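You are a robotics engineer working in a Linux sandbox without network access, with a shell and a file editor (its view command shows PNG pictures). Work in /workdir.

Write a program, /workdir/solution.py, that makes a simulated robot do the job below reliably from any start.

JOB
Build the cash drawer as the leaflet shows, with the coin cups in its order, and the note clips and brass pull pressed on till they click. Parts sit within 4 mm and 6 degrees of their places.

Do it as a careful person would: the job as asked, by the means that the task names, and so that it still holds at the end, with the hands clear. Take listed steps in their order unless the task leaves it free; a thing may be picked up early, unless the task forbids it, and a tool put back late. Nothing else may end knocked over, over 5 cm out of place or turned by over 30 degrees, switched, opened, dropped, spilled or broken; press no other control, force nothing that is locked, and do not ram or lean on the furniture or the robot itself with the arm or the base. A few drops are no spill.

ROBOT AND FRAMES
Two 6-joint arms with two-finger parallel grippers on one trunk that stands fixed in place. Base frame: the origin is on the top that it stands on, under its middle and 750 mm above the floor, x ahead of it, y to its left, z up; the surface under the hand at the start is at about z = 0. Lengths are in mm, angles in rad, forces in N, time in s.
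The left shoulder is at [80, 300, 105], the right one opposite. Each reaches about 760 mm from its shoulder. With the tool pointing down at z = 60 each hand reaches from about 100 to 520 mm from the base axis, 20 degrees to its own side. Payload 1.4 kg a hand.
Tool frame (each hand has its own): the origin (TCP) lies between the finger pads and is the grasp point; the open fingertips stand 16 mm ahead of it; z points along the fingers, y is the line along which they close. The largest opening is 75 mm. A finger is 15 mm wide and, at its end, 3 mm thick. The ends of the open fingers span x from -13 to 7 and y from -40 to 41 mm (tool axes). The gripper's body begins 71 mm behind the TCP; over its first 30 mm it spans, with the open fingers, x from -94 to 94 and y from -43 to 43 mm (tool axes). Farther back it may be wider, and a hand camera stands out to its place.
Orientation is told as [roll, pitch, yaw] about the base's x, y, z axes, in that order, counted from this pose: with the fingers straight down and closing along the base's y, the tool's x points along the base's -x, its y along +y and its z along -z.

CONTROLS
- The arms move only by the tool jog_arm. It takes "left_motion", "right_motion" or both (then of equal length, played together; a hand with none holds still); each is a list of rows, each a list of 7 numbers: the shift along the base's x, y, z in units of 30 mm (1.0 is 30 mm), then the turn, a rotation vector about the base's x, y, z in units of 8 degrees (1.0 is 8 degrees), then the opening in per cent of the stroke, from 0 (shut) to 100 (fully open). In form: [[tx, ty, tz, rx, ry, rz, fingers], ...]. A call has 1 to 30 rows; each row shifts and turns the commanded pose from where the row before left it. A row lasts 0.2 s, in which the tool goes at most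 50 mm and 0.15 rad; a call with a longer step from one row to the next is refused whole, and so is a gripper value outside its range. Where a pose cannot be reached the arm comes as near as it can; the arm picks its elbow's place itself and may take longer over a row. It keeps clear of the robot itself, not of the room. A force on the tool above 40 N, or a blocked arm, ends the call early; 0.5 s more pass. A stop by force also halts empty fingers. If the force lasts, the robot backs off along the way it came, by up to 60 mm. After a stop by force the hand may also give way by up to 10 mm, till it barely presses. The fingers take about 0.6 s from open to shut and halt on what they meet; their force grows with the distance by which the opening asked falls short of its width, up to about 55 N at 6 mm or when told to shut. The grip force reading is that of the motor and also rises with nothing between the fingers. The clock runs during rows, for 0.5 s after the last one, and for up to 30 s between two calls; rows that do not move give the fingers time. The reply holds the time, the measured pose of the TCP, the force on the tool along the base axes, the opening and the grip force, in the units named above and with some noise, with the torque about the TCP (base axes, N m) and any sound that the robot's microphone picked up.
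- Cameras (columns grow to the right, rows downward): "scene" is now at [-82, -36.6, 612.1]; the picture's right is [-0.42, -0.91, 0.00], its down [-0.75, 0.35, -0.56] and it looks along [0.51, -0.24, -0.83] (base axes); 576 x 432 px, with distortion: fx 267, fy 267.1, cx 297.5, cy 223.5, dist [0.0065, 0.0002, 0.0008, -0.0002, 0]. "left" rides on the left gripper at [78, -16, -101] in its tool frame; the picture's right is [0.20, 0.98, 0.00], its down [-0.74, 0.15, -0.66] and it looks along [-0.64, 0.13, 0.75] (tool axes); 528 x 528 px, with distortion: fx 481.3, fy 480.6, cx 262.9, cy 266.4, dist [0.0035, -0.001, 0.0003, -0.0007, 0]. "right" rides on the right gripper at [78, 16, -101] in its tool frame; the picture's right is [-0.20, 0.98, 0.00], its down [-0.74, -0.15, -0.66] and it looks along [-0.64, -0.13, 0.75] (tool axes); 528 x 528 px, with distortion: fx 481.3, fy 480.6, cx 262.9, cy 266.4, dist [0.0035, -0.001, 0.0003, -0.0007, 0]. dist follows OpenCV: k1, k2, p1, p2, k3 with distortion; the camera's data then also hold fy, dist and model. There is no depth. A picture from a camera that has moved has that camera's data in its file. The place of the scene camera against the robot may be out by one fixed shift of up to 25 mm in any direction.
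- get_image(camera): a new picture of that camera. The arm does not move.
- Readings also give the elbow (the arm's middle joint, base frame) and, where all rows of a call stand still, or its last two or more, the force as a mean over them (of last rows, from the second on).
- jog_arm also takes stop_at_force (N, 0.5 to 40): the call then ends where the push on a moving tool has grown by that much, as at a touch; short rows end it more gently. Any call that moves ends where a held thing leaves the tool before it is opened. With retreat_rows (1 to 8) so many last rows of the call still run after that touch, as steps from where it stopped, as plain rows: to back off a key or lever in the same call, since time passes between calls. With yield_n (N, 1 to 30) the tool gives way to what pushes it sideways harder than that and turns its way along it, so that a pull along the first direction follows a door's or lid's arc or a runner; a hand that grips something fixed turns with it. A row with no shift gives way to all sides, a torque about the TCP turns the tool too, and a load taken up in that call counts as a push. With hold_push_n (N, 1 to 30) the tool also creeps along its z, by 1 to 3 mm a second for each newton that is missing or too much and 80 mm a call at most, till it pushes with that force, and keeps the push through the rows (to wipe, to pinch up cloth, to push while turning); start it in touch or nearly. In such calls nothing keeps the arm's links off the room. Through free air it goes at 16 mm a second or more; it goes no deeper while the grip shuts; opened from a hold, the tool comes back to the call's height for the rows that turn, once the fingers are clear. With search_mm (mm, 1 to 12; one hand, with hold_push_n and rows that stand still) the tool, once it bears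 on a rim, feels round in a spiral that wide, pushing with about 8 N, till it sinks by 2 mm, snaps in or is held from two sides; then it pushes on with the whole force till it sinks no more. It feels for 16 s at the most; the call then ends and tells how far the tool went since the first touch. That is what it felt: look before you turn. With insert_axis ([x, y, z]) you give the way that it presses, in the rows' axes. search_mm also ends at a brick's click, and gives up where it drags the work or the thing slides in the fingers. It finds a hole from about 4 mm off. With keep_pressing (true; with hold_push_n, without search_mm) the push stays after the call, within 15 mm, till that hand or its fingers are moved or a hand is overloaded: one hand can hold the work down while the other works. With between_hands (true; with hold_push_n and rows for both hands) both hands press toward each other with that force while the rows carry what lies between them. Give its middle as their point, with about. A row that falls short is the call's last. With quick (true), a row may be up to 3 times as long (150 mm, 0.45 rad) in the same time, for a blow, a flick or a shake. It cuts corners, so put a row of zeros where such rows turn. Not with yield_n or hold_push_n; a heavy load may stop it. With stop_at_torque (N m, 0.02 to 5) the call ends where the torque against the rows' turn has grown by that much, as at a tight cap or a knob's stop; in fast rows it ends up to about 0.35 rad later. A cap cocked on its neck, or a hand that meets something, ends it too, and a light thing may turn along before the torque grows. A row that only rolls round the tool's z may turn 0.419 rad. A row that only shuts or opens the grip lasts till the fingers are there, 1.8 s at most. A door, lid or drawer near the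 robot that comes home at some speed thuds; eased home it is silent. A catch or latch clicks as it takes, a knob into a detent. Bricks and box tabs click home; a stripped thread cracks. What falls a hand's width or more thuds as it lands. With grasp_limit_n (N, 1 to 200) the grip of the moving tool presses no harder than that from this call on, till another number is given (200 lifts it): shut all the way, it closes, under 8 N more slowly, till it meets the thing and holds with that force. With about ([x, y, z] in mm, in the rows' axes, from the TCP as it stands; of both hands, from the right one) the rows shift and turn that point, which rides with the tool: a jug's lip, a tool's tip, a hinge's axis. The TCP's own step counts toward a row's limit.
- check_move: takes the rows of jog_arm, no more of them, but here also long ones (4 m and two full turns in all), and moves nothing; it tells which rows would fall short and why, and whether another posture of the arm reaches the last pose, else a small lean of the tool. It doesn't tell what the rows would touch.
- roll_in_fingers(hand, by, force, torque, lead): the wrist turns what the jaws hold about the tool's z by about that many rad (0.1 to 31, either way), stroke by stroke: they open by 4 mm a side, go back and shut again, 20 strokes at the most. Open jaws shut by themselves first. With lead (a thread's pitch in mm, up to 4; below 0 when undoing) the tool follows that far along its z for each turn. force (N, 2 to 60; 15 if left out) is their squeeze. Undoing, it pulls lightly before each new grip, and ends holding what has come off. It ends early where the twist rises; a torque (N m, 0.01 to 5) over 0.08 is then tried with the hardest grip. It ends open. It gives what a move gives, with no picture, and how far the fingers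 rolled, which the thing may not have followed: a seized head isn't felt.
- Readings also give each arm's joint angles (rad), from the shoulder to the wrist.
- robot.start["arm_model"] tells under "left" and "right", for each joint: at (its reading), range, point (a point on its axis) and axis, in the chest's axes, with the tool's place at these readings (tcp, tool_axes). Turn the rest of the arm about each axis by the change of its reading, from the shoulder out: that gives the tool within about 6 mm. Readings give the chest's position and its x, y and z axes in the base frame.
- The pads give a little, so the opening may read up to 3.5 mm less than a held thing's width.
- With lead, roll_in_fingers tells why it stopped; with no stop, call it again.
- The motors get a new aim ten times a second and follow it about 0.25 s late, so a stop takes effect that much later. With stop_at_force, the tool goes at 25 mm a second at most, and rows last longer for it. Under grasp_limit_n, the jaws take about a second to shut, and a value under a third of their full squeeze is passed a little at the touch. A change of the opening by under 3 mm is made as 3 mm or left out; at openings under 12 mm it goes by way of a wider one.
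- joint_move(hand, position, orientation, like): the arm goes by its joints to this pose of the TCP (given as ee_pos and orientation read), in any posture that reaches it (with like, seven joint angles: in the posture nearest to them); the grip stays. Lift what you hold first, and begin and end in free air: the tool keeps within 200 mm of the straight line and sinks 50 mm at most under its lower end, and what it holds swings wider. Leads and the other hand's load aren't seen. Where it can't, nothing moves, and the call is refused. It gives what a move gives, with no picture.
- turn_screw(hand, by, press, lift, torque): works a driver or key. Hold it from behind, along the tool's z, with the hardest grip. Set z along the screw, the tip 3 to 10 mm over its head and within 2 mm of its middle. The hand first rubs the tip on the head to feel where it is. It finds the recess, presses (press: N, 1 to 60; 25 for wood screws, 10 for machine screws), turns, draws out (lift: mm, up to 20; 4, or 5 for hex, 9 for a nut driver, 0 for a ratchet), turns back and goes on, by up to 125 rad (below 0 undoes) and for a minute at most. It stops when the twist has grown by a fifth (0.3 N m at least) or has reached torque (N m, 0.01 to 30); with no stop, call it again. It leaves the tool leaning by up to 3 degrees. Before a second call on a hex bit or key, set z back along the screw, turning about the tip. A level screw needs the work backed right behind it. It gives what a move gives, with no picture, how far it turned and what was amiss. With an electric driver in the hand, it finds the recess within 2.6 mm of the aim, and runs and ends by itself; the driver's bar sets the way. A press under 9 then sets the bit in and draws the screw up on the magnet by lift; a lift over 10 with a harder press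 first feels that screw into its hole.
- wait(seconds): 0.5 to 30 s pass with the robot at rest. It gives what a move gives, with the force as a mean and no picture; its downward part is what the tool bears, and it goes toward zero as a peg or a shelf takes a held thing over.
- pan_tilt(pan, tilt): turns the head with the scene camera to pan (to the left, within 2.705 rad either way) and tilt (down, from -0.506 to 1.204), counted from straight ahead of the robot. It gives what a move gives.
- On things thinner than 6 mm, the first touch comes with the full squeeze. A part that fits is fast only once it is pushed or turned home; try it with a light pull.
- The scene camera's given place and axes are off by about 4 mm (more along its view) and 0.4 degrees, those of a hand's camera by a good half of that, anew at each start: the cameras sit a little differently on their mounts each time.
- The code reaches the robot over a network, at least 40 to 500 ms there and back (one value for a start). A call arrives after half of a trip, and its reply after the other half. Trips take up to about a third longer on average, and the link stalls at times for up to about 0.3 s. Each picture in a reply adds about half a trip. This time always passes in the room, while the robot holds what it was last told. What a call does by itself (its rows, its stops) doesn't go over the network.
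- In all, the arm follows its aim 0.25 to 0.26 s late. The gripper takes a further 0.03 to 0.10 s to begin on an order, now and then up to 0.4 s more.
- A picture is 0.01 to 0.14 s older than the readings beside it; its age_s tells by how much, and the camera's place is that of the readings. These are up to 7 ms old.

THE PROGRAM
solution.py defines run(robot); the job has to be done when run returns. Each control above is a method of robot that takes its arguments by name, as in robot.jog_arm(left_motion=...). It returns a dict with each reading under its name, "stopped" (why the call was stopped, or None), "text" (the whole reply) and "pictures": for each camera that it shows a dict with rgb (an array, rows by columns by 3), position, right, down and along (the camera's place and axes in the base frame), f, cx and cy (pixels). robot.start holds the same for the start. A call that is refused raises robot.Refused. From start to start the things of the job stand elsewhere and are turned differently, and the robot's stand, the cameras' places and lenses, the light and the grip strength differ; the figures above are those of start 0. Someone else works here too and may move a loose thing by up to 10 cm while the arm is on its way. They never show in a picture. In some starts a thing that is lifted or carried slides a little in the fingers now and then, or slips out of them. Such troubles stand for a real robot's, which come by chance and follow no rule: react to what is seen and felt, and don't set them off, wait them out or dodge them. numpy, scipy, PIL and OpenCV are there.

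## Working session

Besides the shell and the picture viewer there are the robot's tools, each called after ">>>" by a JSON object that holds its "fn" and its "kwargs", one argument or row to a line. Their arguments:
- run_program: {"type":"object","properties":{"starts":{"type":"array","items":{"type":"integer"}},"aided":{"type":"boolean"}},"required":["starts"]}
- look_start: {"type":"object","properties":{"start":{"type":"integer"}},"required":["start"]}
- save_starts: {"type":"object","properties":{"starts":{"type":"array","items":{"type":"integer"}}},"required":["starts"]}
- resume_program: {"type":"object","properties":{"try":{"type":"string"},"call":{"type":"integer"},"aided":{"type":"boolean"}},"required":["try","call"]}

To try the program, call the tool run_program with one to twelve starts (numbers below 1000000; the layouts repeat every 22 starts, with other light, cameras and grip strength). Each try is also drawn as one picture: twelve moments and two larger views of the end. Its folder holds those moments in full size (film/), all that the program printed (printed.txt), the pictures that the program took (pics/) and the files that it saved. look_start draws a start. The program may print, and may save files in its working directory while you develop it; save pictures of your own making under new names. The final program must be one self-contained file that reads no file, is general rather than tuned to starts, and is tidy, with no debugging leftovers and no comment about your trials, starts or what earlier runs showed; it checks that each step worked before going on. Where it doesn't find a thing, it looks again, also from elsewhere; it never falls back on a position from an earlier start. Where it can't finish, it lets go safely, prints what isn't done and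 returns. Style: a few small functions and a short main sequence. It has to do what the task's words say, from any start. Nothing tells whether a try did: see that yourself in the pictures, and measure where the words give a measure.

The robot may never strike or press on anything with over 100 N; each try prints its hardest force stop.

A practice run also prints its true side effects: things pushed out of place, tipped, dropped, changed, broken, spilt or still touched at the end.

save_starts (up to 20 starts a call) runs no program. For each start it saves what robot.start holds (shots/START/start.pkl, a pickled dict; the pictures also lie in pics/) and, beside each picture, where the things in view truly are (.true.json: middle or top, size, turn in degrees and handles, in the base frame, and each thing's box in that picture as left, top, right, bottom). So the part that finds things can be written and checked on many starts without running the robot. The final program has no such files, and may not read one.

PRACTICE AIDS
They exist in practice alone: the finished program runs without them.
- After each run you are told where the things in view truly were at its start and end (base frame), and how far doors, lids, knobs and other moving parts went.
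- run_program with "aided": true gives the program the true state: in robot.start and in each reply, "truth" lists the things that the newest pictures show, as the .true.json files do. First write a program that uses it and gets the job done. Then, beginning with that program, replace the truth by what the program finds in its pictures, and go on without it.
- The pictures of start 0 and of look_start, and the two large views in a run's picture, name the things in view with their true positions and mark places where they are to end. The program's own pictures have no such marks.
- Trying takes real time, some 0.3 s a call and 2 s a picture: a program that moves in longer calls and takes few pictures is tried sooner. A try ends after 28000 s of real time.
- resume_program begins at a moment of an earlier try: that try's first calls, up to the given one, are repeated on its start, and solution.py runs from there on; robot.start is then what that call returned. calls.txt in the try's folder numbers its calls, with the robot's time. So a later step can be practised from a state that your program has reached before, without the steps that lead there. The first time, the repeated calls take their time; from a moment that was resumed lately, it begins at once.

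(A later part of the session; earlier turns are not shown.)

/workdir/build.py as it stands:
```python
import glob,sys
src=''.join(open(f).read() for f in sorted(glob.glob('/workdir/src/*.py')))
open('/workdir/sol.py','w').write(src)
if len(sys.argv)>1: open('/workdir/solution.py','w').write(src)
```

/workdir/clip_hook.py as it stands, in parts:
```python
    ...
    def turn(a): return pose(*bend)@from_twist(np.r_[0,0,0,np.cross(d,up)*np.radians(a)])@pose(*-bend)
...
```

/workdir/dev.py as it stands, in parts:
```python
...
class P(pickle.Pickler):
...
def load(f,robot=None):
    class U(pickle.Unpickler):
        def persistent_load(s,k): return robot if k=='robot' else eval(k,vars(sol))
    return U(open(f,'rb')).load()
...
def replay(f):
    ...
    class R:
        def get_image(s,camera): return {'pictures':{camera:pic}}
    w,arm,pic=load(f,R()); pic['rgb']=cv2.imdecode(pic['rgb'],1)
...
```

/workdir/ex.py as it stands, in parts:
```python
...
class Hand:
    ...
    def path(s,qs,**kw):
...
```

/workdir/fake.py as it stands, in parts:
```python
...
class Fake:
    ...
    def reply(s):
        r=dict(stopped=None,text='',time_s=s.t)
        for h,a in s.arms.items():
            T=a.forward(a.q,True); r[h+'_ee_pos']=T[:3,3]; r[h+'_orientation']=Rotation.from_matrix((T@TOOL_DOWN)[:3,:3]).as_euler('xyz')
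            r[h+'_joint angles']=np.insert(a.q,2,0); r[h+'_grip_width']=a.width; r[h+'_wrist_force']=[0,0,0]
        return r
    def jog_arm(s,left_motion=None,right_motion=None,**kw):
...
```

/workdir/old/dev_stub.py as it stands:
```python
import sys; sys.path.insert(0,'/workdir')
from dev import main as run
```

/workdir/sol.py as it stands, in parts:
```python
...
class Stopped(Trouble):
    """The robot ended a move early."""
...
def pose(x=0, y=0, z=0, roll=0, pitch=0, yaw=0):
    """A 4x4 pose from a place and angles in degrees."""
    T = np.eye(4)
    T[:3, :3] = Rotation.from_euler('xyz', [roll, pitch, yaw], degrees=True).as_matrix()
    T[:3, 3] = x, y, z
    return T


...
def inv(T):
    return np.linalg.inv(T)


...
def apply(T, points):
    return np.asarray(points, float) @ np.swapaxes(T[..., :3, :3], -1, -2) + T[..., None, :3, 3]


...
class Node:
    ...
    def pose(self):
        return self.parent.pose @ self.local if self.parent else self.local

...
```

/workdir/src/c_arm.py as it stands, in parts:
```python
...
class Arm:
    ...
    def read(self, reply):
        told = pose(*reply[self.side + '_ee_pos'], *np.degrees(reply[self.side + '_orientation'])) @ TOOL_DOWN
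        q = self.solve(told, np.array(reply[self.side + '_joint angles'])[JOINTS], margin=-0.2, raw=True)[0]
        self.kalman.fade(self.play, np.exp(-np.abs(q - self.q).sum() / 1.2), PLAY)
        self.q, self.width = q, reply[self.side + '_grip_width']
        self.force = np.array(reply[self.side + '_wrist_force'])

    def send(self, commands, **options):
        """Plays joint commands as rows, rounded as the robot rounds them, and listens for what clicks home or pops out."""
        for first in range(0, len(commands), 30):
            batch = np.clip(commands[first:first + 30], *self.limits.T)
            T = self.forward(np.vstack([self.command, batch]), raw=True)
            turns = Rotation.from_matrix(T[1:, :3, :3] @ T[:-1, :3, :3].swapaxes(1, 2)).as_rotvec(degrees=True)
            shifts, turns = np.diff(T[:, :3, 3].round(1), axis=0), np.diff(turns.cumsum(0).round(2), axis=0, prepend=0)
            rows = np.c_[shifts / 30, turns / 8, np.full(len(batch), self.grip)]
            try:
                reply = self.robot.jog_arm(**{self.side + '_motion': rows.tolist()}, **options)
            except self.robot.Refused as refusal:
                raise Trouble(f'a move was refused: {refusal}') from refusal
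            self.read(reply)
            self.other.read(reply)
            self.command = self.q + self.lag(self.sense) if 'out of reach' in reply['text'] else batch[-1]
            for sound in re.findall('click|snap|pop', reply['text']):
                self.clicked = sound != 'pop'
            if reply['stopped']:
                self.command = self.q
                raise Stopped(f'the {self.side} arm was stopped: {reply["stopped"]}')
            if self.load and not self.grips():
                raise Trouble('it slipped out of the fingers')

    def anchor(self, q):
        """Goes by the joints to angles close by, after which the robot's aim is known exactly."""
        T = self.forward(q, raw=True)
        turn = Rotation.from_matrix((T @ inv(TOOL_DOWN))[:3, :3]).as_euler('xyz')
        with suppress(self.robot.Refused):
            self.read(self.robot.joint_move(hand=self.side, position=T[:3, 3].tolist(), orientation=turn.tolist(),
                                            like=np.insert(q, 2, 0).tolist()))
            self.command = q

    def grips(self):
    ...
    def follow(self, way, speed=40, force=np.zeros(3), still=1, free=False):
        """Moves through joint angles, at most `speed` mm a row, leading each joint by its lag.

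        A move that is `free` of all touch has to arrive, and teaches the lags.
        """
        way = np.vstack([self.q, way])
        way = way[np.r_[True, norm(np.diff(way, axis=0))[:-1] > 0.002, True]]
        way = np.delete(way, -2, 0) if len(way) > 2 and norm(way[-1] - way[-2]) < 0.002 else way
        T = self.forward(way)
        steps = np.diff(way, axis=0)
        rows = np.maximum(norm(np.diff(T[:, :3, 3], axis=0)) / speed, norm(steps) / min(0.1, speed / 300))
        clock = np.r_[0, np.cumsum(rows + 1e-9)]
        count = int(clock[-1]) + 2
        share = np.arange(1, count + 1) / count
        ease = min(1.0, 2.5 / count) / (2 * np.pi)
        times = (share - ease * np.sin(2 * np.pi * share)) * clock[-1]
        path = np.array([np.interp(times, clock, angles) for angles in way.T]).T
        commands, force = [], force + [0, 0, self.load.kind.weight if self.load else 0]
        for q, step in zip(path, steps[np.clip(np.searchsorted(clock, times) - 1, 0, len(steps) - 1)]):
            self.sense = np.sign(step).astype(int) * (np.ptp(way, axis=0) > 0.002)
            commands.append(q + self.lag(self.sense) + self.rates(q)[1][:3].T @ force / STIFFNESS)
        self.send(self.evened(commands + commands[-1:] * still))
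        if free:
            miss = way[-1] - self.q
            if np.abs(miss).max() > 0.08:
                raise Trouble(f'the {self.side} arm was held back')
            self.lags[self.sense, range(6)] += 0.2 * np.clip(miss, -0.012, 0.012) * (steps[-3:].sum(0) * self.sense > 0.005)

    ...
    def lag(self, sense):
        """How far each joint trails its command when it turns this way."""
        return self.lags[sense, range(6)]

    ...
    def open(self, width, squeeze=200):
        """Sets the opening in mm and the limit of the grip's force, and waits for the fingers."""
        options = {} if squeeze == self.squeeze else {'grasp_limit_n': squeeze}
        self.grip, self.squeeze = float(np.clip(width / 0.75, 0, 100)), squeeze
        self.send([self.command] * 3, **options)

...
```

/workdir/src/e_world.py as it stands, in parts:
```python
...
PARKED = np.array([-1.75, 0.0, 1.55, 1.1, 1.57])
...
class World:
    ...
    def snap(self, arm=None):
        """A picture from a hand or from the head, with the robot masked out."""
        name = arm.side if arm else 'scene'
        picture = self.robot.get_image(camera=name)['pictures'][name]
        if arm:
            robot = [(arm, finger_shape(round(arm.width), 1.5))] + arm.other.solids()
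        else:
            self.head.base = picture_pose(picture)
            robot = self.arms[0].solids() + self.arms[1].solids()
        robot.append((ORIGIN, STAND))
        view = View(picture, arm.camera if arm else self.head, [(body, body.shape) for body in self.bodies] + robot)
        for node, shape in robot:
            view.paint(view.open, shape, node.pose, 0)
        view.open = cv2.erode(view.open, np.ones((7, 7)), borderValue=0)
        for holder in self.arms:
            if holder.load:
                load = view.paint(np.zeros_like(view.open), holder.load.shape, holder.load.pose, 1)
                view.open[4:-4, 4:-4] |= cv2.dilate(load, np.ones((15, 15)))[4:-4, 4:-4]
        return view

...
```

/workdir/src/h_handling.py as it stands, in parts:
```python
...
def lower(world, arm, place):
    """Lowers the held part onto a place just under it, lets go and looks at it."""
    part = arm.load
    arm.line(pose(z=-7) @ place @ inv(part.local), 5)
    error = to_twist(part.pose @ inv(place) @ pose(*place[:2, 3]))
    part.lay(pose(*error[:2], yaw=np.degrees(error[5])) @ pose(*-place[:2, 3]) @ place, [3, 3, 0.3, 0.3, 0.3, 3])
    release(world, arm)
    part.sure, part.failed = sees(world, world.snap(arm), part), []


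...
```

>>> {"fn": "resume_program", "kwargs": {
  "try": "058_start449",
  "call": 741
}}

```text
start 449: the program ran to its end; ended at 1648 s after 3 calls; force stops 0; side effects: none; picture: runs/060_start449/film.png
truly, at the start (base frame, mm): notched cross rail middle [346.0, -560.0, 23.0], turned -90.0 degrees; drawer divider middle [270.0, -560.0, 29.0], turned -90.0 degrees; drawer divider middle [308.0, -560.0, 29.0], turned -90.0 degrees; grooved back board middle [388.0, -560.0, 32.0], turned -90.0 degrees; oak drawer front middle [440.0, -560.0, 41.0], turned -90.0 degrees; coin cup middle [331.0, 141.0, 27.0], turned -34.0 degrees; coin cup middle [151.0, 82.0, 27.0], turned -2.0 degrees; coin cup middle [342.0, -7.0, 27.0], turned -2.0 degrees; coin cup middle [235.0, 136.0, 27.0], turned 40.0 degrees; coin cup middle [262.0, 53.0, 27.0], turned -103.0 degrees; coin cup middle [164.0, -207.0, 27.0], turned -122.0 degrees; note clip middle [426.0, 150.0, 34.0], turned -90.0 degrees; note clip middle [426.0, 100.0, 34.0], turned -90.0 degrees; note clip middle [426.0, 50.0, 34.0], turned -90.0 degrees; brass edge pull middle [167.0, -25.0, 9.0], turned -155.0 degrees; yellow plug middle [331.0, 280.0, 7.0], turned -90.0 degrees
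truly, at the end (base frame, mm): notched cross rail middle [296.0, -216.0, 25.0], turned -90.0 degrees; drawer divider middle [332.0, -262.0, 31.0], turned 0.0 degrees; drawer divider middle [332.0, -170.0, 31.0], turned 0.0 degrees; grooved back board middle [431.0, -216.0, 34.0], turned -90.0 degrees; oak drawer front middle [225.0, -216.0, 42.0], turned -90.0 degrees; coin cup middle [263.0, -101.0, 35.0], turned -90.0 degrees; coin cup middle [265.0, -146.0, 35.0], turned -90.0 degrees; coin cup middle [264.0, -194.0, 35.0], turned -90.0 degrees; coin cup middle [264.0, -238.0, 35.0], turned -90.0 degrees; coin cup middle [264.0, -287.0, 35.0], turned -90.0 degrees; coin cup middle [265.0, -330.0, 35.0], turned -90.0 degrees; note clip middle [392.0, -216.0, 44.0], turned -89.0 degrees; note clip middle [392.0, -124.0, 44.0], turned -90.0 degrees; brass edge pull middle [218.0, -216.0, 65.0], turned -90.0 degrees; cash drawer case middle [338.0, -215.0, 30.0], turned -90.0 degrees; blue lead middle [238.0, 405.0, 3.0]
time_s: 1643.5
right_ee_pos: [217.0, -223.1, 120.2]
right_orientation: [-0.04, -0.139, 1.586]
right_wrist_force: [-3.2, 0.0, -4.2]
right_moment: [-0.06, -0.09, -0.06]
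right_grip_width: 35.1
right_finger_force: 0.1
right_joint angles: [0.576, -0.393, 0.0, 2.142, 1.283, 1.475, -1.004]
right_elbow: [-8.1, -344.2, 348.9]
right joints allow a turn about the tool's z of: [3.491, -1.047]
time_s: 1645.1
right_ee_pos: [217.4, -223.1, 138.7]
right_orientation: [-0.045, -0.141, 1.59]
right_wrist_force: [-2.8, -0.7, -3.2]
right_mean force: [-3.45, -0.65, -3.37]
right_moment: [-0.01, -0.04, -0.04]
right_grip_width: 38.1
right_finger_force: 0.1
right_joint angles: [0.574, -0.389, 0.0, 2.066, 1.351, 1.475, -1.007]
right_elbow: [-7.0, -344.1, 349.0]
right joints allow a turn about the tool's z of: [3.491, -1.047]
time_s: 1646.6
right_ee_pos: [218.0, -223.1, 157.4]
right_orientation: [-0.045, -0.141, 1.59]
right_wrist_force: [-3.5, -0.9, -2.7]
right_mean force: [-3.02, -0.8, -3.57]
right_moment: [-0.02, -0.07, -0.04]
right_grip_width: 38.1
right_finger_force: 0.0
right_joint angles: [0.572, -0.377, 0.0, 1.984, 1.419, 1.475, -1.009]
right_elbow: [-4.9, -341.9, 351.1]
right joints allow a turn about the tool's z of: [3.491, -1.047]
time_s: 1648.1
right_ee_pos: [217.9, -223.5, 175.0]
right_orientation: [-0.045, -0.141, 1.59]
right_wrist_force: [-3.1, -1.4, -3.9]
right_mean force: [-3.31, -0.34, -3.78]
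right_moment: [-0.02, -0.09, -0.08]
right_grip_width: 38.1
right_finger_force: 0.2
right_joint angles: [0.572, -0.361, 0.0, 1.902, 1.487, 1.475, -1.011]
right_elbow: [-2.0, -340.1, 352.0]
right joints allow a turn about the tool's z of: [2.967, -0.698]
```

```bash
cd /workdir; grep -h "^   \[" runs/05[3-7]_*/log.txt | sed 's/[0-9.]\+/N/g' | cut -c1-230 | sort | uniq -c | sort -rn | head -30
cat > solution.py <<'E'
def run(robot):
    show = lambda t: print('\n'.join(l for l in t.split('\n') if not l.startswith(('left_', 'chest', 'head'))))
    show(robot.start['text']); print(robot.start.get('stopped'))
    show(robot.jog_arm(right_motion=[[0,0,0,0,0,0,0]]*3)['text'])
E
```

```text
    280    [N] stops so far: N, the hardest at N N
     40    [N] heard: snap
     11    [N] stops so far: N, the hardest at N N / stopped in row N (left hand): the force on the tool passed its limit at N N (the readings are from after the stop); the commanded pose is now the measured one
      6    [N] left hand out of reach, approached as far as the arm can: row N (row N: the arm would meet the robot's body; short by N mm and N rad)
      5    [N] heard: thud / stops so far: N, the hardest at N N / stopped in row N (left hand): the force on the tool passed its limit at N N (the readings are from after the stop); the commanded pose is now the measured one
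      4    [N] right hand out of reach, approached as far as the arm can: row N (row N: the arm would meet the robot's body; short by N mm and N rad)
      4    [N] heard: snap / stops so far: N, the hardest at N N
      3    [N] heard: thud / stopped in row N (left hand): the held thing left the tool; the commanded pose is now the measured one
      2    [N] stopped in row N (left hand): the held thing left the tool; the commanded pose is now the measured one
      1    [N] stops so far: N, the hardest at N N / stopped in row N (left hand): the held thing left the tool; the commanded pose is now the measured one
      1    [N] right hand out of reach, approached as far as the arm can: row N (row N: the arm can't take that pose from this posture; short by N mm and N rad)
      1    [N] heard: thud
```

>>> {"fn": "resume_program", "kwargs": {
  "try": "058_start449",
  "call": 738
}}

```text
start 449: the program ran to its end; ended at 1639 s after 1 calls; force stops 0; side effects: till pull is still touched; picture: runs/061_start449/film.png
truly, at the start (base frame, mm): notched cross rail middle [346.0, -560.0, 23.0], turned -90.0 degrees; drawer divider middle [270.0, -560.0, 29.0], turned -90.0 degrees; drawer divider middle [308.0, -560.0, 29.0], turned -90.0 degrees; grooved back board middle [388.0, -560.0, 32.0], turned -90.0 degrees; oak drawer front middle [440.0, -560.0, 41.0], turned -90.0 degrees; coin cup middle [331.0, 141.0, 27.0], turned -34.0 degrees; coin cup middle [151.0, 82.0, 27.0], turned -2.0 degrees; coin cup middle [342.0, -7.0, 27.0], turned -2.0 degrees; coin cup middle [235.0, 136.0, 27.0], turned 40.0 degrees; coin cup middle [262.0, 53.0, 27.0], turned -103.0 degrees; coin cup middle [164.0, -207.0, 27.0], turned -122.0 degrees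; note clip middle [426.0, 150.0, 34.0], turned -90.0 degrees; note clip middle [426.0, 100.0, 34.0], turned -90.0 degrees; note clip middle [426.0, 50.0, 34.0], turned -90.0 degrees; brass edge pull middle [167.0, -25.0, 9.0], turned -155.0 degrees; yellow plug middle [331.0, 280.0, 7.0], turned -90.0 degrees
truly, at the end (base frame, mm): notched cross rail middle [296.0, -216.0, 25.0], turned -90.0 degrees; drawer divider middle [332.0, -262.0, 31.0], turned 0.0 degrees; drawer divider middle [332.0, -170.0, 31.0], turned 0.0 degrees; grooved back board middle [431.0, -216.0, 34.0], turned -90.0 degrees; oak drawer front middle [226.0, -216.0, 42.0], turned -90.0 degrees; coin cup middle [263.0, -101.0, 35.0], turned -90.0 degrees; coin cup middle [265.0, -146.0, 35.0], turned -90.0 degrees; coin cup middle [264.0, -194.0, 35.0], turned -90.0 degrees; coin cup middle [264.0, -238.0, 35.0], turned -90.0 degrees; coin cup middle [264.0, -287.0, 35.0], turned -90.0 degrees; coin cup middle [265.0, -330.0, 35.0], turned -90.0 degrees; note clip middle [392.0, -216.0, 44.0], turned -89.0 degrees; note clip middle [392.0, -124.0, 44.0], turned -90.0 degrees; brass edge pull middle [219.0, -216.0, 65.0], turned -90.0 degrees; cash drawer case middle [338.0, -215.0, 30.0], turned -90.0 degrees; wire brush middle [610.0, 10.0, 120.0], turned -90.0 degrees
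time_s: 1637.1
right_ee_pos: [223.7, -211.6, 72.7]
right_orientation: [-0.031, -0.141, 1.583]
right_wrist_force: [-0.2, 0.5, 29.6]
right_mean force: [0.61, 0.89, 28.81]
right_moment: [-0.1, -0.03, -0.03]
right_grip_width: 22.9
right_finger_force: 56.9
right_joint angles: [0.6, -0.33, 0.0, 2.29, 1.077, 1.47, -0.977]
right_elbow: [5.9, -336.8, 354.9]
right joints allow a turn about the tool's z of: [3.491, -1.047]
heard: snap
None
time_s: 1638.4
right_ee_pos: [223.7, -211.6, 72.7]
right_orientation: [-0.031, -0.141, 1.583]
right_wrist_force: [1.3, 1.1, 29.9]
right_mean force: [0.73, 1.01, 29.54]
right_moment: [-0.07, 0.01, 0.0]
right_grip_width: 22.9
right_finger_force: 56.8
right_joint angles: [0.6, -0.33, 0.0, 2.29, 1.077, 1.47, -0.977]
right_elbow: [5.9, -336.8, 354.9]
right joints allow a turn about the tool's z of: [3.491, -1.047]
```

```bash
cd /workdir; cp old/dev_stub.py solution.py
ls runs/058_start442/pics | grep png | sort -n | tail -62 | tr '\n' ' '
```

```text
808_left.png 810_left.png 821_left.png 823_left.png 827_scene.png 831_left.png 833_left.png 838_left.png 846_left.png 848_left.png 850_left.png 852_left.png 854_left.png 856_left.png 859_left.png 863_scene.png 866_left.png 868_left.png 882_left.png 884_left.png 886_left.png 888_left.png 892_scene.png 894_left.png 896_left.png 902_left.png 907_scene.png 909_left.png 911_left.png 917_left.png 922_scene.png 924_left.png 926_left.png 932_left.png 936_scene.png 938_left.png 940_left.png 946_left.png 951_scene.png 953_left.png 955_left.png 961_left.png 965_scene.png 967_left.png 969_left.png 975_left.png 980_scene.png 982_left.png 984_left.png 990_left.png 994_scene.png 996_left.png 998_left.png 1004_left.png 1009_scene.png 1011_left.png 1013_left.png 1019_left.png 1023_scene.png 1025_left.png 1027_left.png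 1033_left.png 
```

View /workdir/runs/058_start442/film.png

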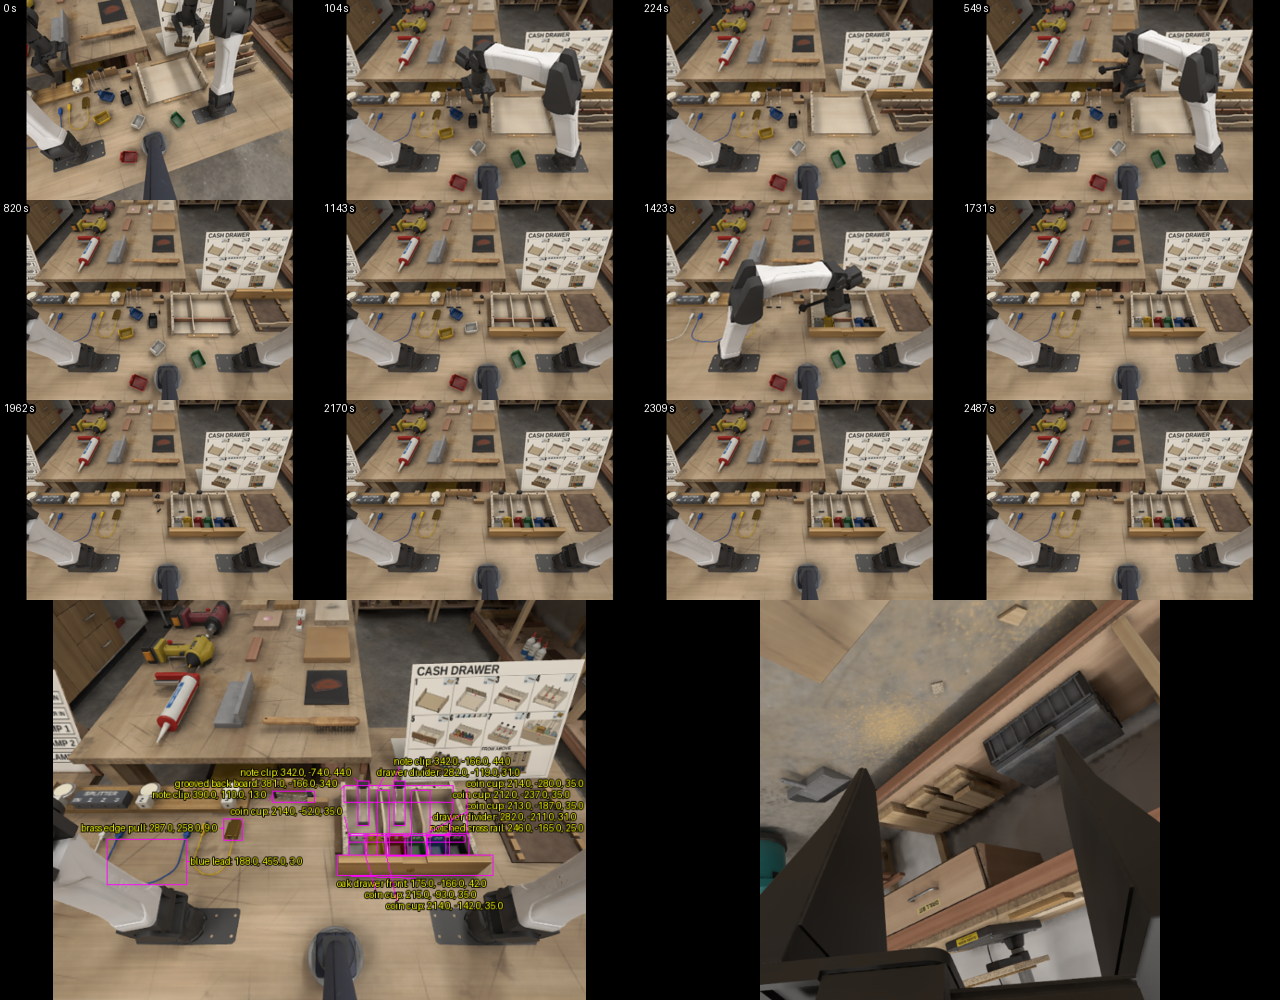

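```bash
cd /workdir; python - <<'E'
import cv2,numpy as np,glob
fs=['808','810','821','823','831','833','838','846','859','866','868','882','888','894','896','1033']
ims=[]
for f in fs:
    im=cv2.imread(f'runs/058_start442/pics/{f}_left.png')[::-1,::-1].copy(); im=cv2.resize(im,(400,400)); cv2.putText(im,f,(5,20),0,.6,(0,255,255),2); ims.append(im)
cv2.imwrite('tmp/m.png',np.vstack([np.hstack(ims[i:i+4]) for i in (0,4,8,12)]))
E
ls runs/058_start442/pics | grep png | sort -n | tail -100 | head -40| tr '\n' ' '
```

```text
(no output)
```

View /workdir/tmp/m.png

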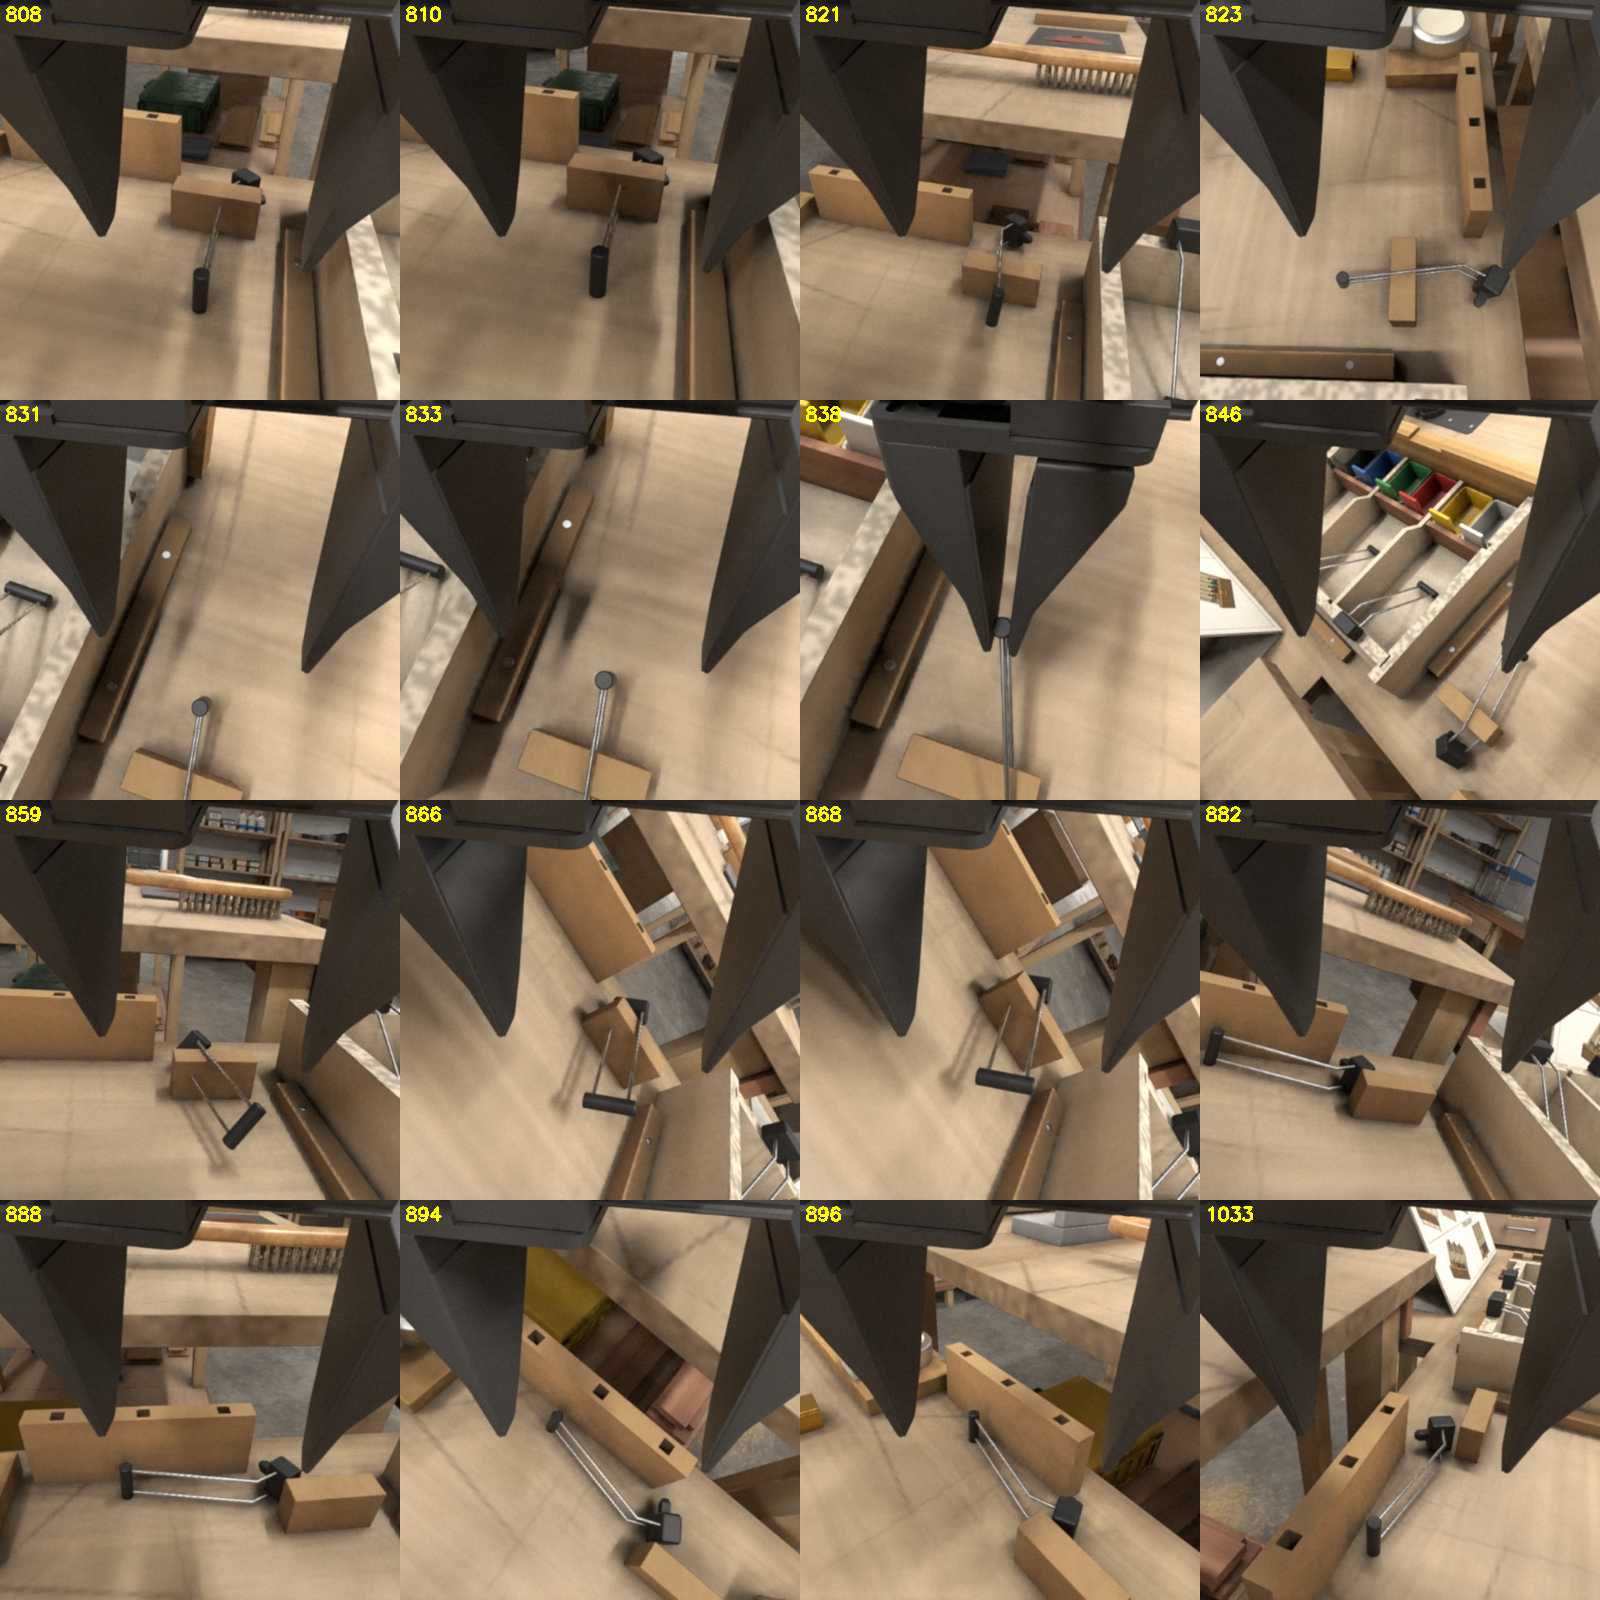

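```bash
cd /workdir; for d in runs/*_start*; do s=${d##*start}; s=${s%%_*}; if [ $((s % 22)) -eq 2 ]; then f=$d/log.txt; [ -f $f ] || f=$d/printed.txt; echo "== $d: $(grep -h '^note clip:\|^Stopped\|^Not fit\|^The cash\|TIME UP' $f | cut -c1-60 | sed 's/note clip: //; s/the [a-z]* arm was stopped: stopped in row.*/STOP/' | uniq -c | tr -s ' ' | tr '\n' ';' | cut -c1-330)"; fi; done 2>/dev/null | tail -42
```

```text
== runs/050_start90: 
== runs/051_start112: 
== runs/051_start134: 
== runs/051_start156: 
== runs/051_start178: 
== runs/051_start2: 
== runs/051_start24: 
== runs/051_start46: 
== runs/051_start68: 
== runs/051_start90: 
== runs/052_start112: 
== runs/052_start134: 
== runs/052_start2: 
== runs/052_start24: 
== runs/052_start46: 
== runs/052_start68: 
== runs/052_start90: 
== runs/054_start112:  1 TIME UP;
== runs/054_start134:  1 TIME UP;
== runs/054_start156:  1 TIME UP;
== runs/054_start178:  1 TIME UP;
== runs/054_start2:  1 TIME UP;
== runs/054_start24:  1 TIME UP;
== runs/054_start46:  1 TIME UP;
== runs/054_start68:  1 TIME UP;
== runs/054_start90:  1 TIME UP;
== runs/055_start244:  1 STOP; 1 it is not where it was; 1 the fingers shut to 0.0 mm; 1 The cash drawer is built.;
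== runs/056_start266:  1 TIME UP;
== runs/056_start288:  1 TIME UP;
== runs/056_start310:  1 TIME UP;
== runs/056_start332:  1 Stopped: the hand does not get to it; 1 Not fitted: back board, cross rail, divider, divider, oak fr;
== runs/056_start354:  1 TIME UP;
== runs/056_start376:  1 TIME UP;
== runs/056_start398:  1 TIME UP;
== runs/056_start420:  1 Stopped: the hand does not get to it; 1 Not fitted: back board, cross rail, divider, divider, oak fr;
== runs/057_start266:  1 TIME UP;
== runs/057_start288:  1 TIME UP;
== runs/057_start310:  1 TIME UP;
== runs/057_start332:  1 TIME UP;
== runs/057_start354:  1 TIME UP;
== runs/057_start376:  1 TIME UP;
== runs/058_start442:  3 STOP; 10 no grasp gets at it; 1 Stopped: the note clip cannot be fitted; 1 Not fitted: note clip, brass pull;
```

```bash
cd /workdir; grep -n "clicked\|anchor" src/*.py dev.py | cut -c1-170
```

```text
src/c_arm.py:107:        self.q, self.load, self.grasp, self.other, self.clicked = self.home, None, None, None, False
src/c_arm.py:204:                self.clicked = sound != 'pop'
src/c_arm.py:211:    def anchor(self, q):
src/e_world.py:21:        self.known = self.sure = self.clicked = self.fitted = False
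src/e_world.py:164:                arm.anchor(q)
src/f_finding.py:82:        anchor = apply(pose(yaw=yaw) @ rest, [(lump.min(0) + lump.max(0)) / 2])
src/f_finding.py:83:        T = pose(*(view.on_level(pixel[None], anchor[0, 2]) - anchor)[0], yaw=yaw) @ rest
src/f_finding.py:90:    anchors = apply(rest, [(lump.min(0) + lump.max(0)) / 2 for lump in part.kind.lumps])
src/f_finding.py:91:    for pair in itertools.permutations(pixels, 2) if len(anchors) == 2 else ():
src/f_finding.py:92:        ends = view.on_level(np.array(pair), anchors[:, 2:])
src/f_finding.py:93:        due, span = (complex(*(points[1] - points[0])[:2]) for points in (anchors, ends))
src/f_finding.py:95:            yield pose(*ends.mean(0), yaw=np.angle(span / due, deg=True)) @ pose(*-anchors.mean(0)) @ rest
src/f_finding.py:379:def spot_fixed(world, body, anchors, doubt, riders=(), parent=None):
src/f_finding.py:383:        trials = [try_pose(view, body, T, doubt, riders, parent) for T in anchors]
src/f_finding.py:392:    anchors = [world.jig.pose @ pose(180, y) for y in range(-340, -130, 40)]
src/f_finding.py:393:    spot_fixed(world, world.leaflet, anchors, [15, 20, 0.01, 0, 0, 5], parent=world.jig)
src/h_handling.py:15:    arm.load, part.sure, part.clicked = part, False, False
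src/h_handling.py:210:            if not arm.clicked:
src/h_handling.py:228:    part, arm.clicked = arm.load, False
src/h_handling.py:245:    part.clicked = arm.clicked
src/h_handling.py:251:    return norm(astray(world, part) * [1, 1, 0.7]).max() < 4 + 2 * part.clicked
src/i_main.py:73:    elif not is_seated(world, part) or part.kind.clicks and not part.clicked:
dev.py:159:wrap('fit_in',lambda w,a:setattr(S,'p',a.load),lambda o,w,a:print(' PLACED',at(w),S.p.sure,S.p.clicked,off(w,S.p),'%.1f'%norm(astray(w,S.p)).max(),err(w,S.p)))
```

```bash
cd /workdir; python - <<'E'
import re
def sub(f,a,b):
    s=open(f).read(); assert s.count(a)==1,(f,a,s.count(a)); open(f,'w').write(s.replace(a,b))
f='src/c_arm.py'
sub(f,"self.q, self.load, self.grasp, self.other, self.clicked = self.home, None, None, None, False",
      "self.q, self.load, self.handled, self.grasp, self.other = self.home, None, None, None, None")
sub(f,'''    def send(self, commands, **options):
        """Plays joint commands as rows, rounded as the robot rounds them, and listens for what clicks home or pops out."""
''','''    def listen(self, reply):
        """Notes whether the part last taken has clicked home or popped out."""
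        sounds = re.findall('click|snap|pop', reply['text'])
        if sounds and self.handled:
            self.handled.clicked = sounds[-1] != 'pop'
        return reply

    def send(self, commands, **options):
        """Plays joint commands as rows, rounded as the robot rounds them."""
''')
sub(f,"reply = self.robot.jog_arm(**{self.side + '_motion': rows.tolist()}, **options)",
      "reply = self.listen(self.robot.jog_arm(**{self.side + '_motion': rows.tolist()}, **options))")
sub(f,'''            self.command = self.q + self.lag(self.sense) if 'out of reach' in reply['text'] else batch[-1]
            for sound in re.findall('click|snap|pop', reply['text']):
                self.clicked = sound != 'pop'
            if reply['stopped']:
                self.command = self.q
                raise Stopped(f'the {self.side} arm was stopped: {reply["stopped"]}')
''','''            self.command = self.q if reply['stopped'] else batch[-1]
            if reply['stopped']:
                raise Stopped(f'the {self.side} arm was stopped: {reply["stopped"]}')
            if 'out of reach' in reply['text']:
                self.anchor(self.q + self.lag(self.sense))
''')
sub(f,'''        with suppress(self.robot.Refused):
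            self.read(self.robot.joint_move(hand=self.side, position=T[:3, 3].tolist(), orientation=turn.tolist(),
                                            like=np.insert(q, 2, 0).tolist()))
            self.command = q
''','''        with suppress(self.robot.Refused):
            self.read(self.listen(self.robot.joint_move(hand=self.side, position=T[:3, 3].tolist(), orientation=turn.tolist(),
                                                        like=np.insert(q, 2, 0).tolist())))
            self.command = q
''')
sub(f,'''            if np.abs(miss).max() > 0.08:
                raise''','''            if np.abs(miss).max() > 0.08:
                self.anchor(self.q)
                raise''')
sub(f,'''            if 'out of reach' in reply['text']:
                self.anchor(self.q + self.lag(self.sense))
''','''            if 'out of reach' in reply['text']:
                self.command = self.q + self.lag(self.sense)
                self.anchor(self.command)
''')
f='src/h_handling.py'
sub(f,"arm.load, part.sure, part.clicked = part, False, False","arm.load = arm.handled = part\n    part.sure = part.clicked = False")
sub(f,"if not arm.clicked:","if not arm.load.clicked:")
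sub(f,"    part, arm.clicked = arm.load, False\n","    part = arm.load\n")
sub(f,"    part.clicked = arm.clicked\n","")
f='src/e_world.py'
sub(f,'''        picture = self.robot.get_image(camera=name)['pictures'][name]
        if arm:
''','''        reply = self.robot.get_image(camera=name)
        picture = reply['pictures'][name]
        if arm:
            arm.listen(reply)
''')
sub('dev.py',"return {'pictures':{camera:pic}}","return {'pictures':{camera:pic},'text':''}")
E
python build.py
cat > solution.py <<'E'
def run(robot):
    show = lambda t: print('\n'.join(l for l in t.split('\n') if not l.startswith(('left_', 'chest', 'head', 'right_m', 'right_elb', 'right joints', 'right_fin'))))
    s = robot.start
    try:
        show(robot.joint_move(hand='right', position=s['right_ee_pos'], orientation=s['right_orientation'], like=s['right_joint angles'])['text'])
    except robot.Refused as e:
        print('refused', e)
    show(robot.jog_arm(right_motion=[[0,0,0,0,0,0,0]]*3)['text'])
    print('IMG', robot.get_image(camera='right')['text'][:300])
E
```

```text
(no output)
```

>>> {"fn": "resume_program", "kwargs": {
  "try": "058_start449",
  "call": 738
}}

```text
start 449: the program ran to its end; ended at 1640 s after 3 calls; force stops 0; side effects: till pull is still touched; picture: runs/062_start449/film.png
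truly, at the start (base frame, mm): notched cross rail middle [346.0, -560.0, 23.0], turned -90.0 degrees; drawer divider middle [270.0, -560.0, 29.0], turned -90.0 degrees; drawer divider middle [308.0, -560.0, 29.0], turned -90.0 degrees; grooved back board middle [388.0, -560.0, 32.0], turned -90.0 degrees; oak drawer front middle [440.0, -560.0, 41.0], turned -90.0 degrees; coin cup middle [331.0, 141.0, 27.0], turned -34.0 degrees; coin cup middle [151.0, 82.0, 27.0], turned -2.0 degrees; coin cup middle [342.0, -7.0, 27.0], turned -2.0 degrees; coin cup middle [235.0, 136.0, 27.0], turned 40.0 degrees; coin cup middle [262.0, 53.0, 27.0], turned -103.0 degrees; coin cup middle [164.0, -207.0, 27.0], turned -122.0 degrees; note clip middle [426.0, 150.0, 34.0], turned -90.0 degrees; note clip middle [426.0, 100.0, 34.0], turned -90.0 degrees; note clip middle [426.0, 50.0, 34.0], turned -90.0 degrees; brass edge pull middle [167.0, -25.0, 9.0], turned -155.0 degrees; yellow plug middle [331.0, 280.0, 7.0], turned -90.0 degrees
truly, at the end (base frame, mm): notched cross rail middle [296.0, -216.0, 25.0], turned -90.0 degrees; drawer divider middle [332.0, -262.0, 31.0], turned 0.0 degrees; drawer divider middle [332.0, -170.0, 31.0], turned 0.0 degrees; grooved back board middle [431.0, -216.0, 34.0], turned -90.0 degrees; oak drawer front middle [226.0, -216.0, 42.0], turned -90.0 degrees; coin cup middle [263.0, -101.0, 35.0], turned -90.0 degrees; coin cup middle [265.0, -146.0, 35.0], turned -90.0 degrees; coin cup middle [264.0, -194.0, 35.0], turned -90.0 degrees; coin cup middle [264.0, -238.0, 35.0], turned -90.0 degrees; coin cup middle [264.0, -287.0, 35.0], turned -90.0 degrees; coin cup middle [265.0, -330.0, 35.0], turned -90.0 degrees; note clip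 middle [392.0, -216.0, 44.0], turned -89.0 degrees; note clip middle [392.0, -124.0, 44.0], turned -90.0 degrees; brass edge pull middle [219.0, -216.0, 65.0], turned -90.0 degrees; cash drawer case middle [338.0, -215.0, 30.0], turned -90.0 degrees; wire brush middle [610.0, 10.0, 120.0], turned -90.0 degrees
time_s: 1638.1
right_ee_pos: [226.6, -211.0, 77.3]
right_orientation: [-0.05, -0.148, 1.588]
right_wrist_force: [-0.3, -0.4, 5.3]
right_grip_width: 22.9
right_joint angles: [0.6, -0.34, 0.0, 2.279, 1.079, 1.475, -0.977]
time_s: 1639.5
right_ee_pos: [226.7, -211.1, 77.4]
right_orientation: [-0.05, -0.147, 1.587]
right_wrist_force: [0.0, -0.4, 3.9]
right_grip_width: 22.9
right_joint angles: [0.6, -0.34, 0.0, 2.279, 1.079, 1.477, -0.977]
IMG taken
```

```bash
cd /workdir; cp old/dev_stub.py solution.py; python - <<'E'
def sub(f,a,b):
    s=open(f).read(); assert s.count(a)==1,(f,a,s.count(a)); open(f,'w').write(s.replace(a,b))
sub('src/e_world.py','''        reply = self.robot.get_image(camera=name)
        picture = reply['pictures'][name]
        if arm:
            arm.listen(reply)
''','''        picture = self.robot.get_image(camera=name)['pictures'][name]
        if arm:
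''')
E
python build.py; ls runs/055_start244/*.pkl | grep -v /v | tr '\n' ' '; cat > tmp/g1.py <<'E'
import sys; sys.path.insert(0,'/workdir')
from dev import *
import glob
f=sorted(glob.glob('/workdir/runs/055_start244/tr*.pkl'))[0]
w,_=load(f)
for a in w.arms: a.load=None; a.q=np.r_[PARKED,0]; a.width=75
print('holder',show(w.holder.pose))
c=[c for c in w.clips if not c.fitted][0]
for roll in 90,-90:
  for yaw in 23+90,23-90:
    T=pose(390,110,13,yaw=yaw)@pose(roll=roll)@pose(39,0,17.5)
    H=inv(pose(416,150))
    print(roll,yaw,'roller',apply(H@T,[[-81.7,0,-46.1]]),'head',apply(H@T,[[0,0,9]]))
E
python tmp/g1.py
```

```text
runs/055_start244/ck0124.pkl runs/055_start244/ck0164.pkl runs/055_start244/ck0202.pkl runs/055_start244/ck0242.pkl runs/055_start244/ck0282.pkl runs/055_start244/ck0323.pkl runs/055_start244/ck0368.pkl runs/055_start244/ck0427.pkl runs/055_start244/ck0489.pkl runs/055_start244/ck0530.pkl runs/055_start244/ck0571.pkl runs/055_start244/ck0608.pkl runs/055_start244/ck0698.pkl runs/055_start244/ck0732.pkl runs/055_start244/ck0806.pkl runs/055_start244/ck0873.pkl runs/055_start244/tr0622.pkl runs/055_start244/tr0739.pkl runs/055_start244/tr0759.pkl holder (416.6 145.1 -0.0 | 0.00 0.00 -0.18)
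90 113 roller [[-35.64 -90.48  13.  ]] head [[-16.85   6.25  13.  ]]
90 -67 roller [[-16.36  10.48  13.  ]] head [[-35.15 -86.25  13.  ]]
-90 113 roller [[ 17.01 -68.13  13.  ]] head [[-65.63 -14.45  13.  ]]
-90 -67 roller [[-69.01 -11.87  13.  ]] head [[ 13.63 -65.55  13.  ]]
```

```bash
cd /workdir; cat wire_hook.py; grep -h "^ hold" runs/054_start{2,24,46,68,90,112,134,156,178}/log.txt | cut -c1-100; grep -h "hardest" runs/054_start{2,24,46,68,90,112,134,156,178}/log.txt | grep -o "hardest at [0-9.]* N" | sort | uniq -c
```

```text
START=int(os.getcwd().split('start')[1].split('_')[0]); V=START//22
def ready(world):
    for arm in world.arms: arm.line(pose(-60,0,110)@arm.pose,30,free=True)
    find_station(world)
    for arm in world.arms[::-1]: calibrate(world,arm)
    world.pull.known=False
    clip=world.clips[2]; clip.known=False
    for c in world.clips[:2]: c.sure=True
    for c in world.cups[4],world.cups[2],world.cups[5]: find(world,c)
    assert examine(world,clip,apply(world.holder.pose,[[-70,-118,15]])[0],[]); clip.sure=True
    H=inv(world.holder.pose); print('CLIP',show(H@clip.pose),apply(H@clip.pose,[[-21.1,0,7.3],[-81.7,0,-46.1]]))
    opts=[]
    for s in 28,31,34,38,44:
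        gs=side_grasps(both_sides(pose(-21.1-.75*s,0,7.3-.661*s,pitch=-41)),1.6,10.5,cost=(s-28)*.5)
        for g in gs: g.s=s; g.number=0
        opts+=gs
    costs=tool_costs(world,clip,clip.pose,opts); k=costs[0].argmin(); g=opts[k]; arm=world.arms[0]
    print('GRASP',k,g.s,costs[0,k],tilt(clip.pose@g.pose),show(H@clip.pose@g.pose)); assert costs[0,k]<19
    Arm.grips=lambda s:True
    grab(world,arm,clip,g); print('F0',arm.force,show(arm.pose),'width',arm.width)
    T=arm.pose
    def go(z,v):
        try: arm.line(pose(z=z)@T,v)
        finally: print('  AT',at(world),'want',z,'rel',arm.pose[:3,3]-T[:3,3],'F',arm.force,arm.width)
    for attempt in range(3):
        try:
            if V%3==0:
                for z in range(4,73,4): go(z,10)
            else: go(70,(10,40)[V%3-1])
            look_at_load(world,arm); print('RESULT',V%3,'held',show(clip.local@g.pose)); break
        except Trouble as e:
            print('RESULT',V%3,'failed',str(e)[:160]); world.orient(world.snap(arm))
    raise TimeUp()
if START%22==2: sol.get_ready=ready
else:
    _rl=sol.read_leaflet
    def rl(w):
        _rl(w); raise TimeUp()
    sol.read_leaflet=rl
 hold [65] width 3.0 (0.2 -0.7 -1.2 | 0.23 0.09 -0.02)
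 hold [67] width 3.1 (0.7 -1.1 -0.7 | 0.31 0.15 0.12)
 hold [66] width 3.2 (0.8 -0.7 -1.2 | 0.18 0.08 -0.05)
 hold [67] width 3.0 (1.8 0.8 -1.8 | -0.19 0.28 0.08)
 hold [68] width 2.9 (1.2 -0.5 -0.7 | 0.06 0.04 0.02)
 hold [69] width 3.1 (-0.1 1.1 -1.7 | -0.22 0.16 0.22)
 hold [69] width 3.0 (1.3 0.4 -0.1 | 0.01 0.21 0.17)
 hold [69] width 3.0 (0.1 1.2 -1.6 | -0.08 0.18 0.36)
 hold [72] width 3.0 (0.6 -1.1 -1.2 | 0.17 0.12 -0.07)
      3 hardest at 300 N
     87 hardest at 40 N
      3 hardest at 66 N
```

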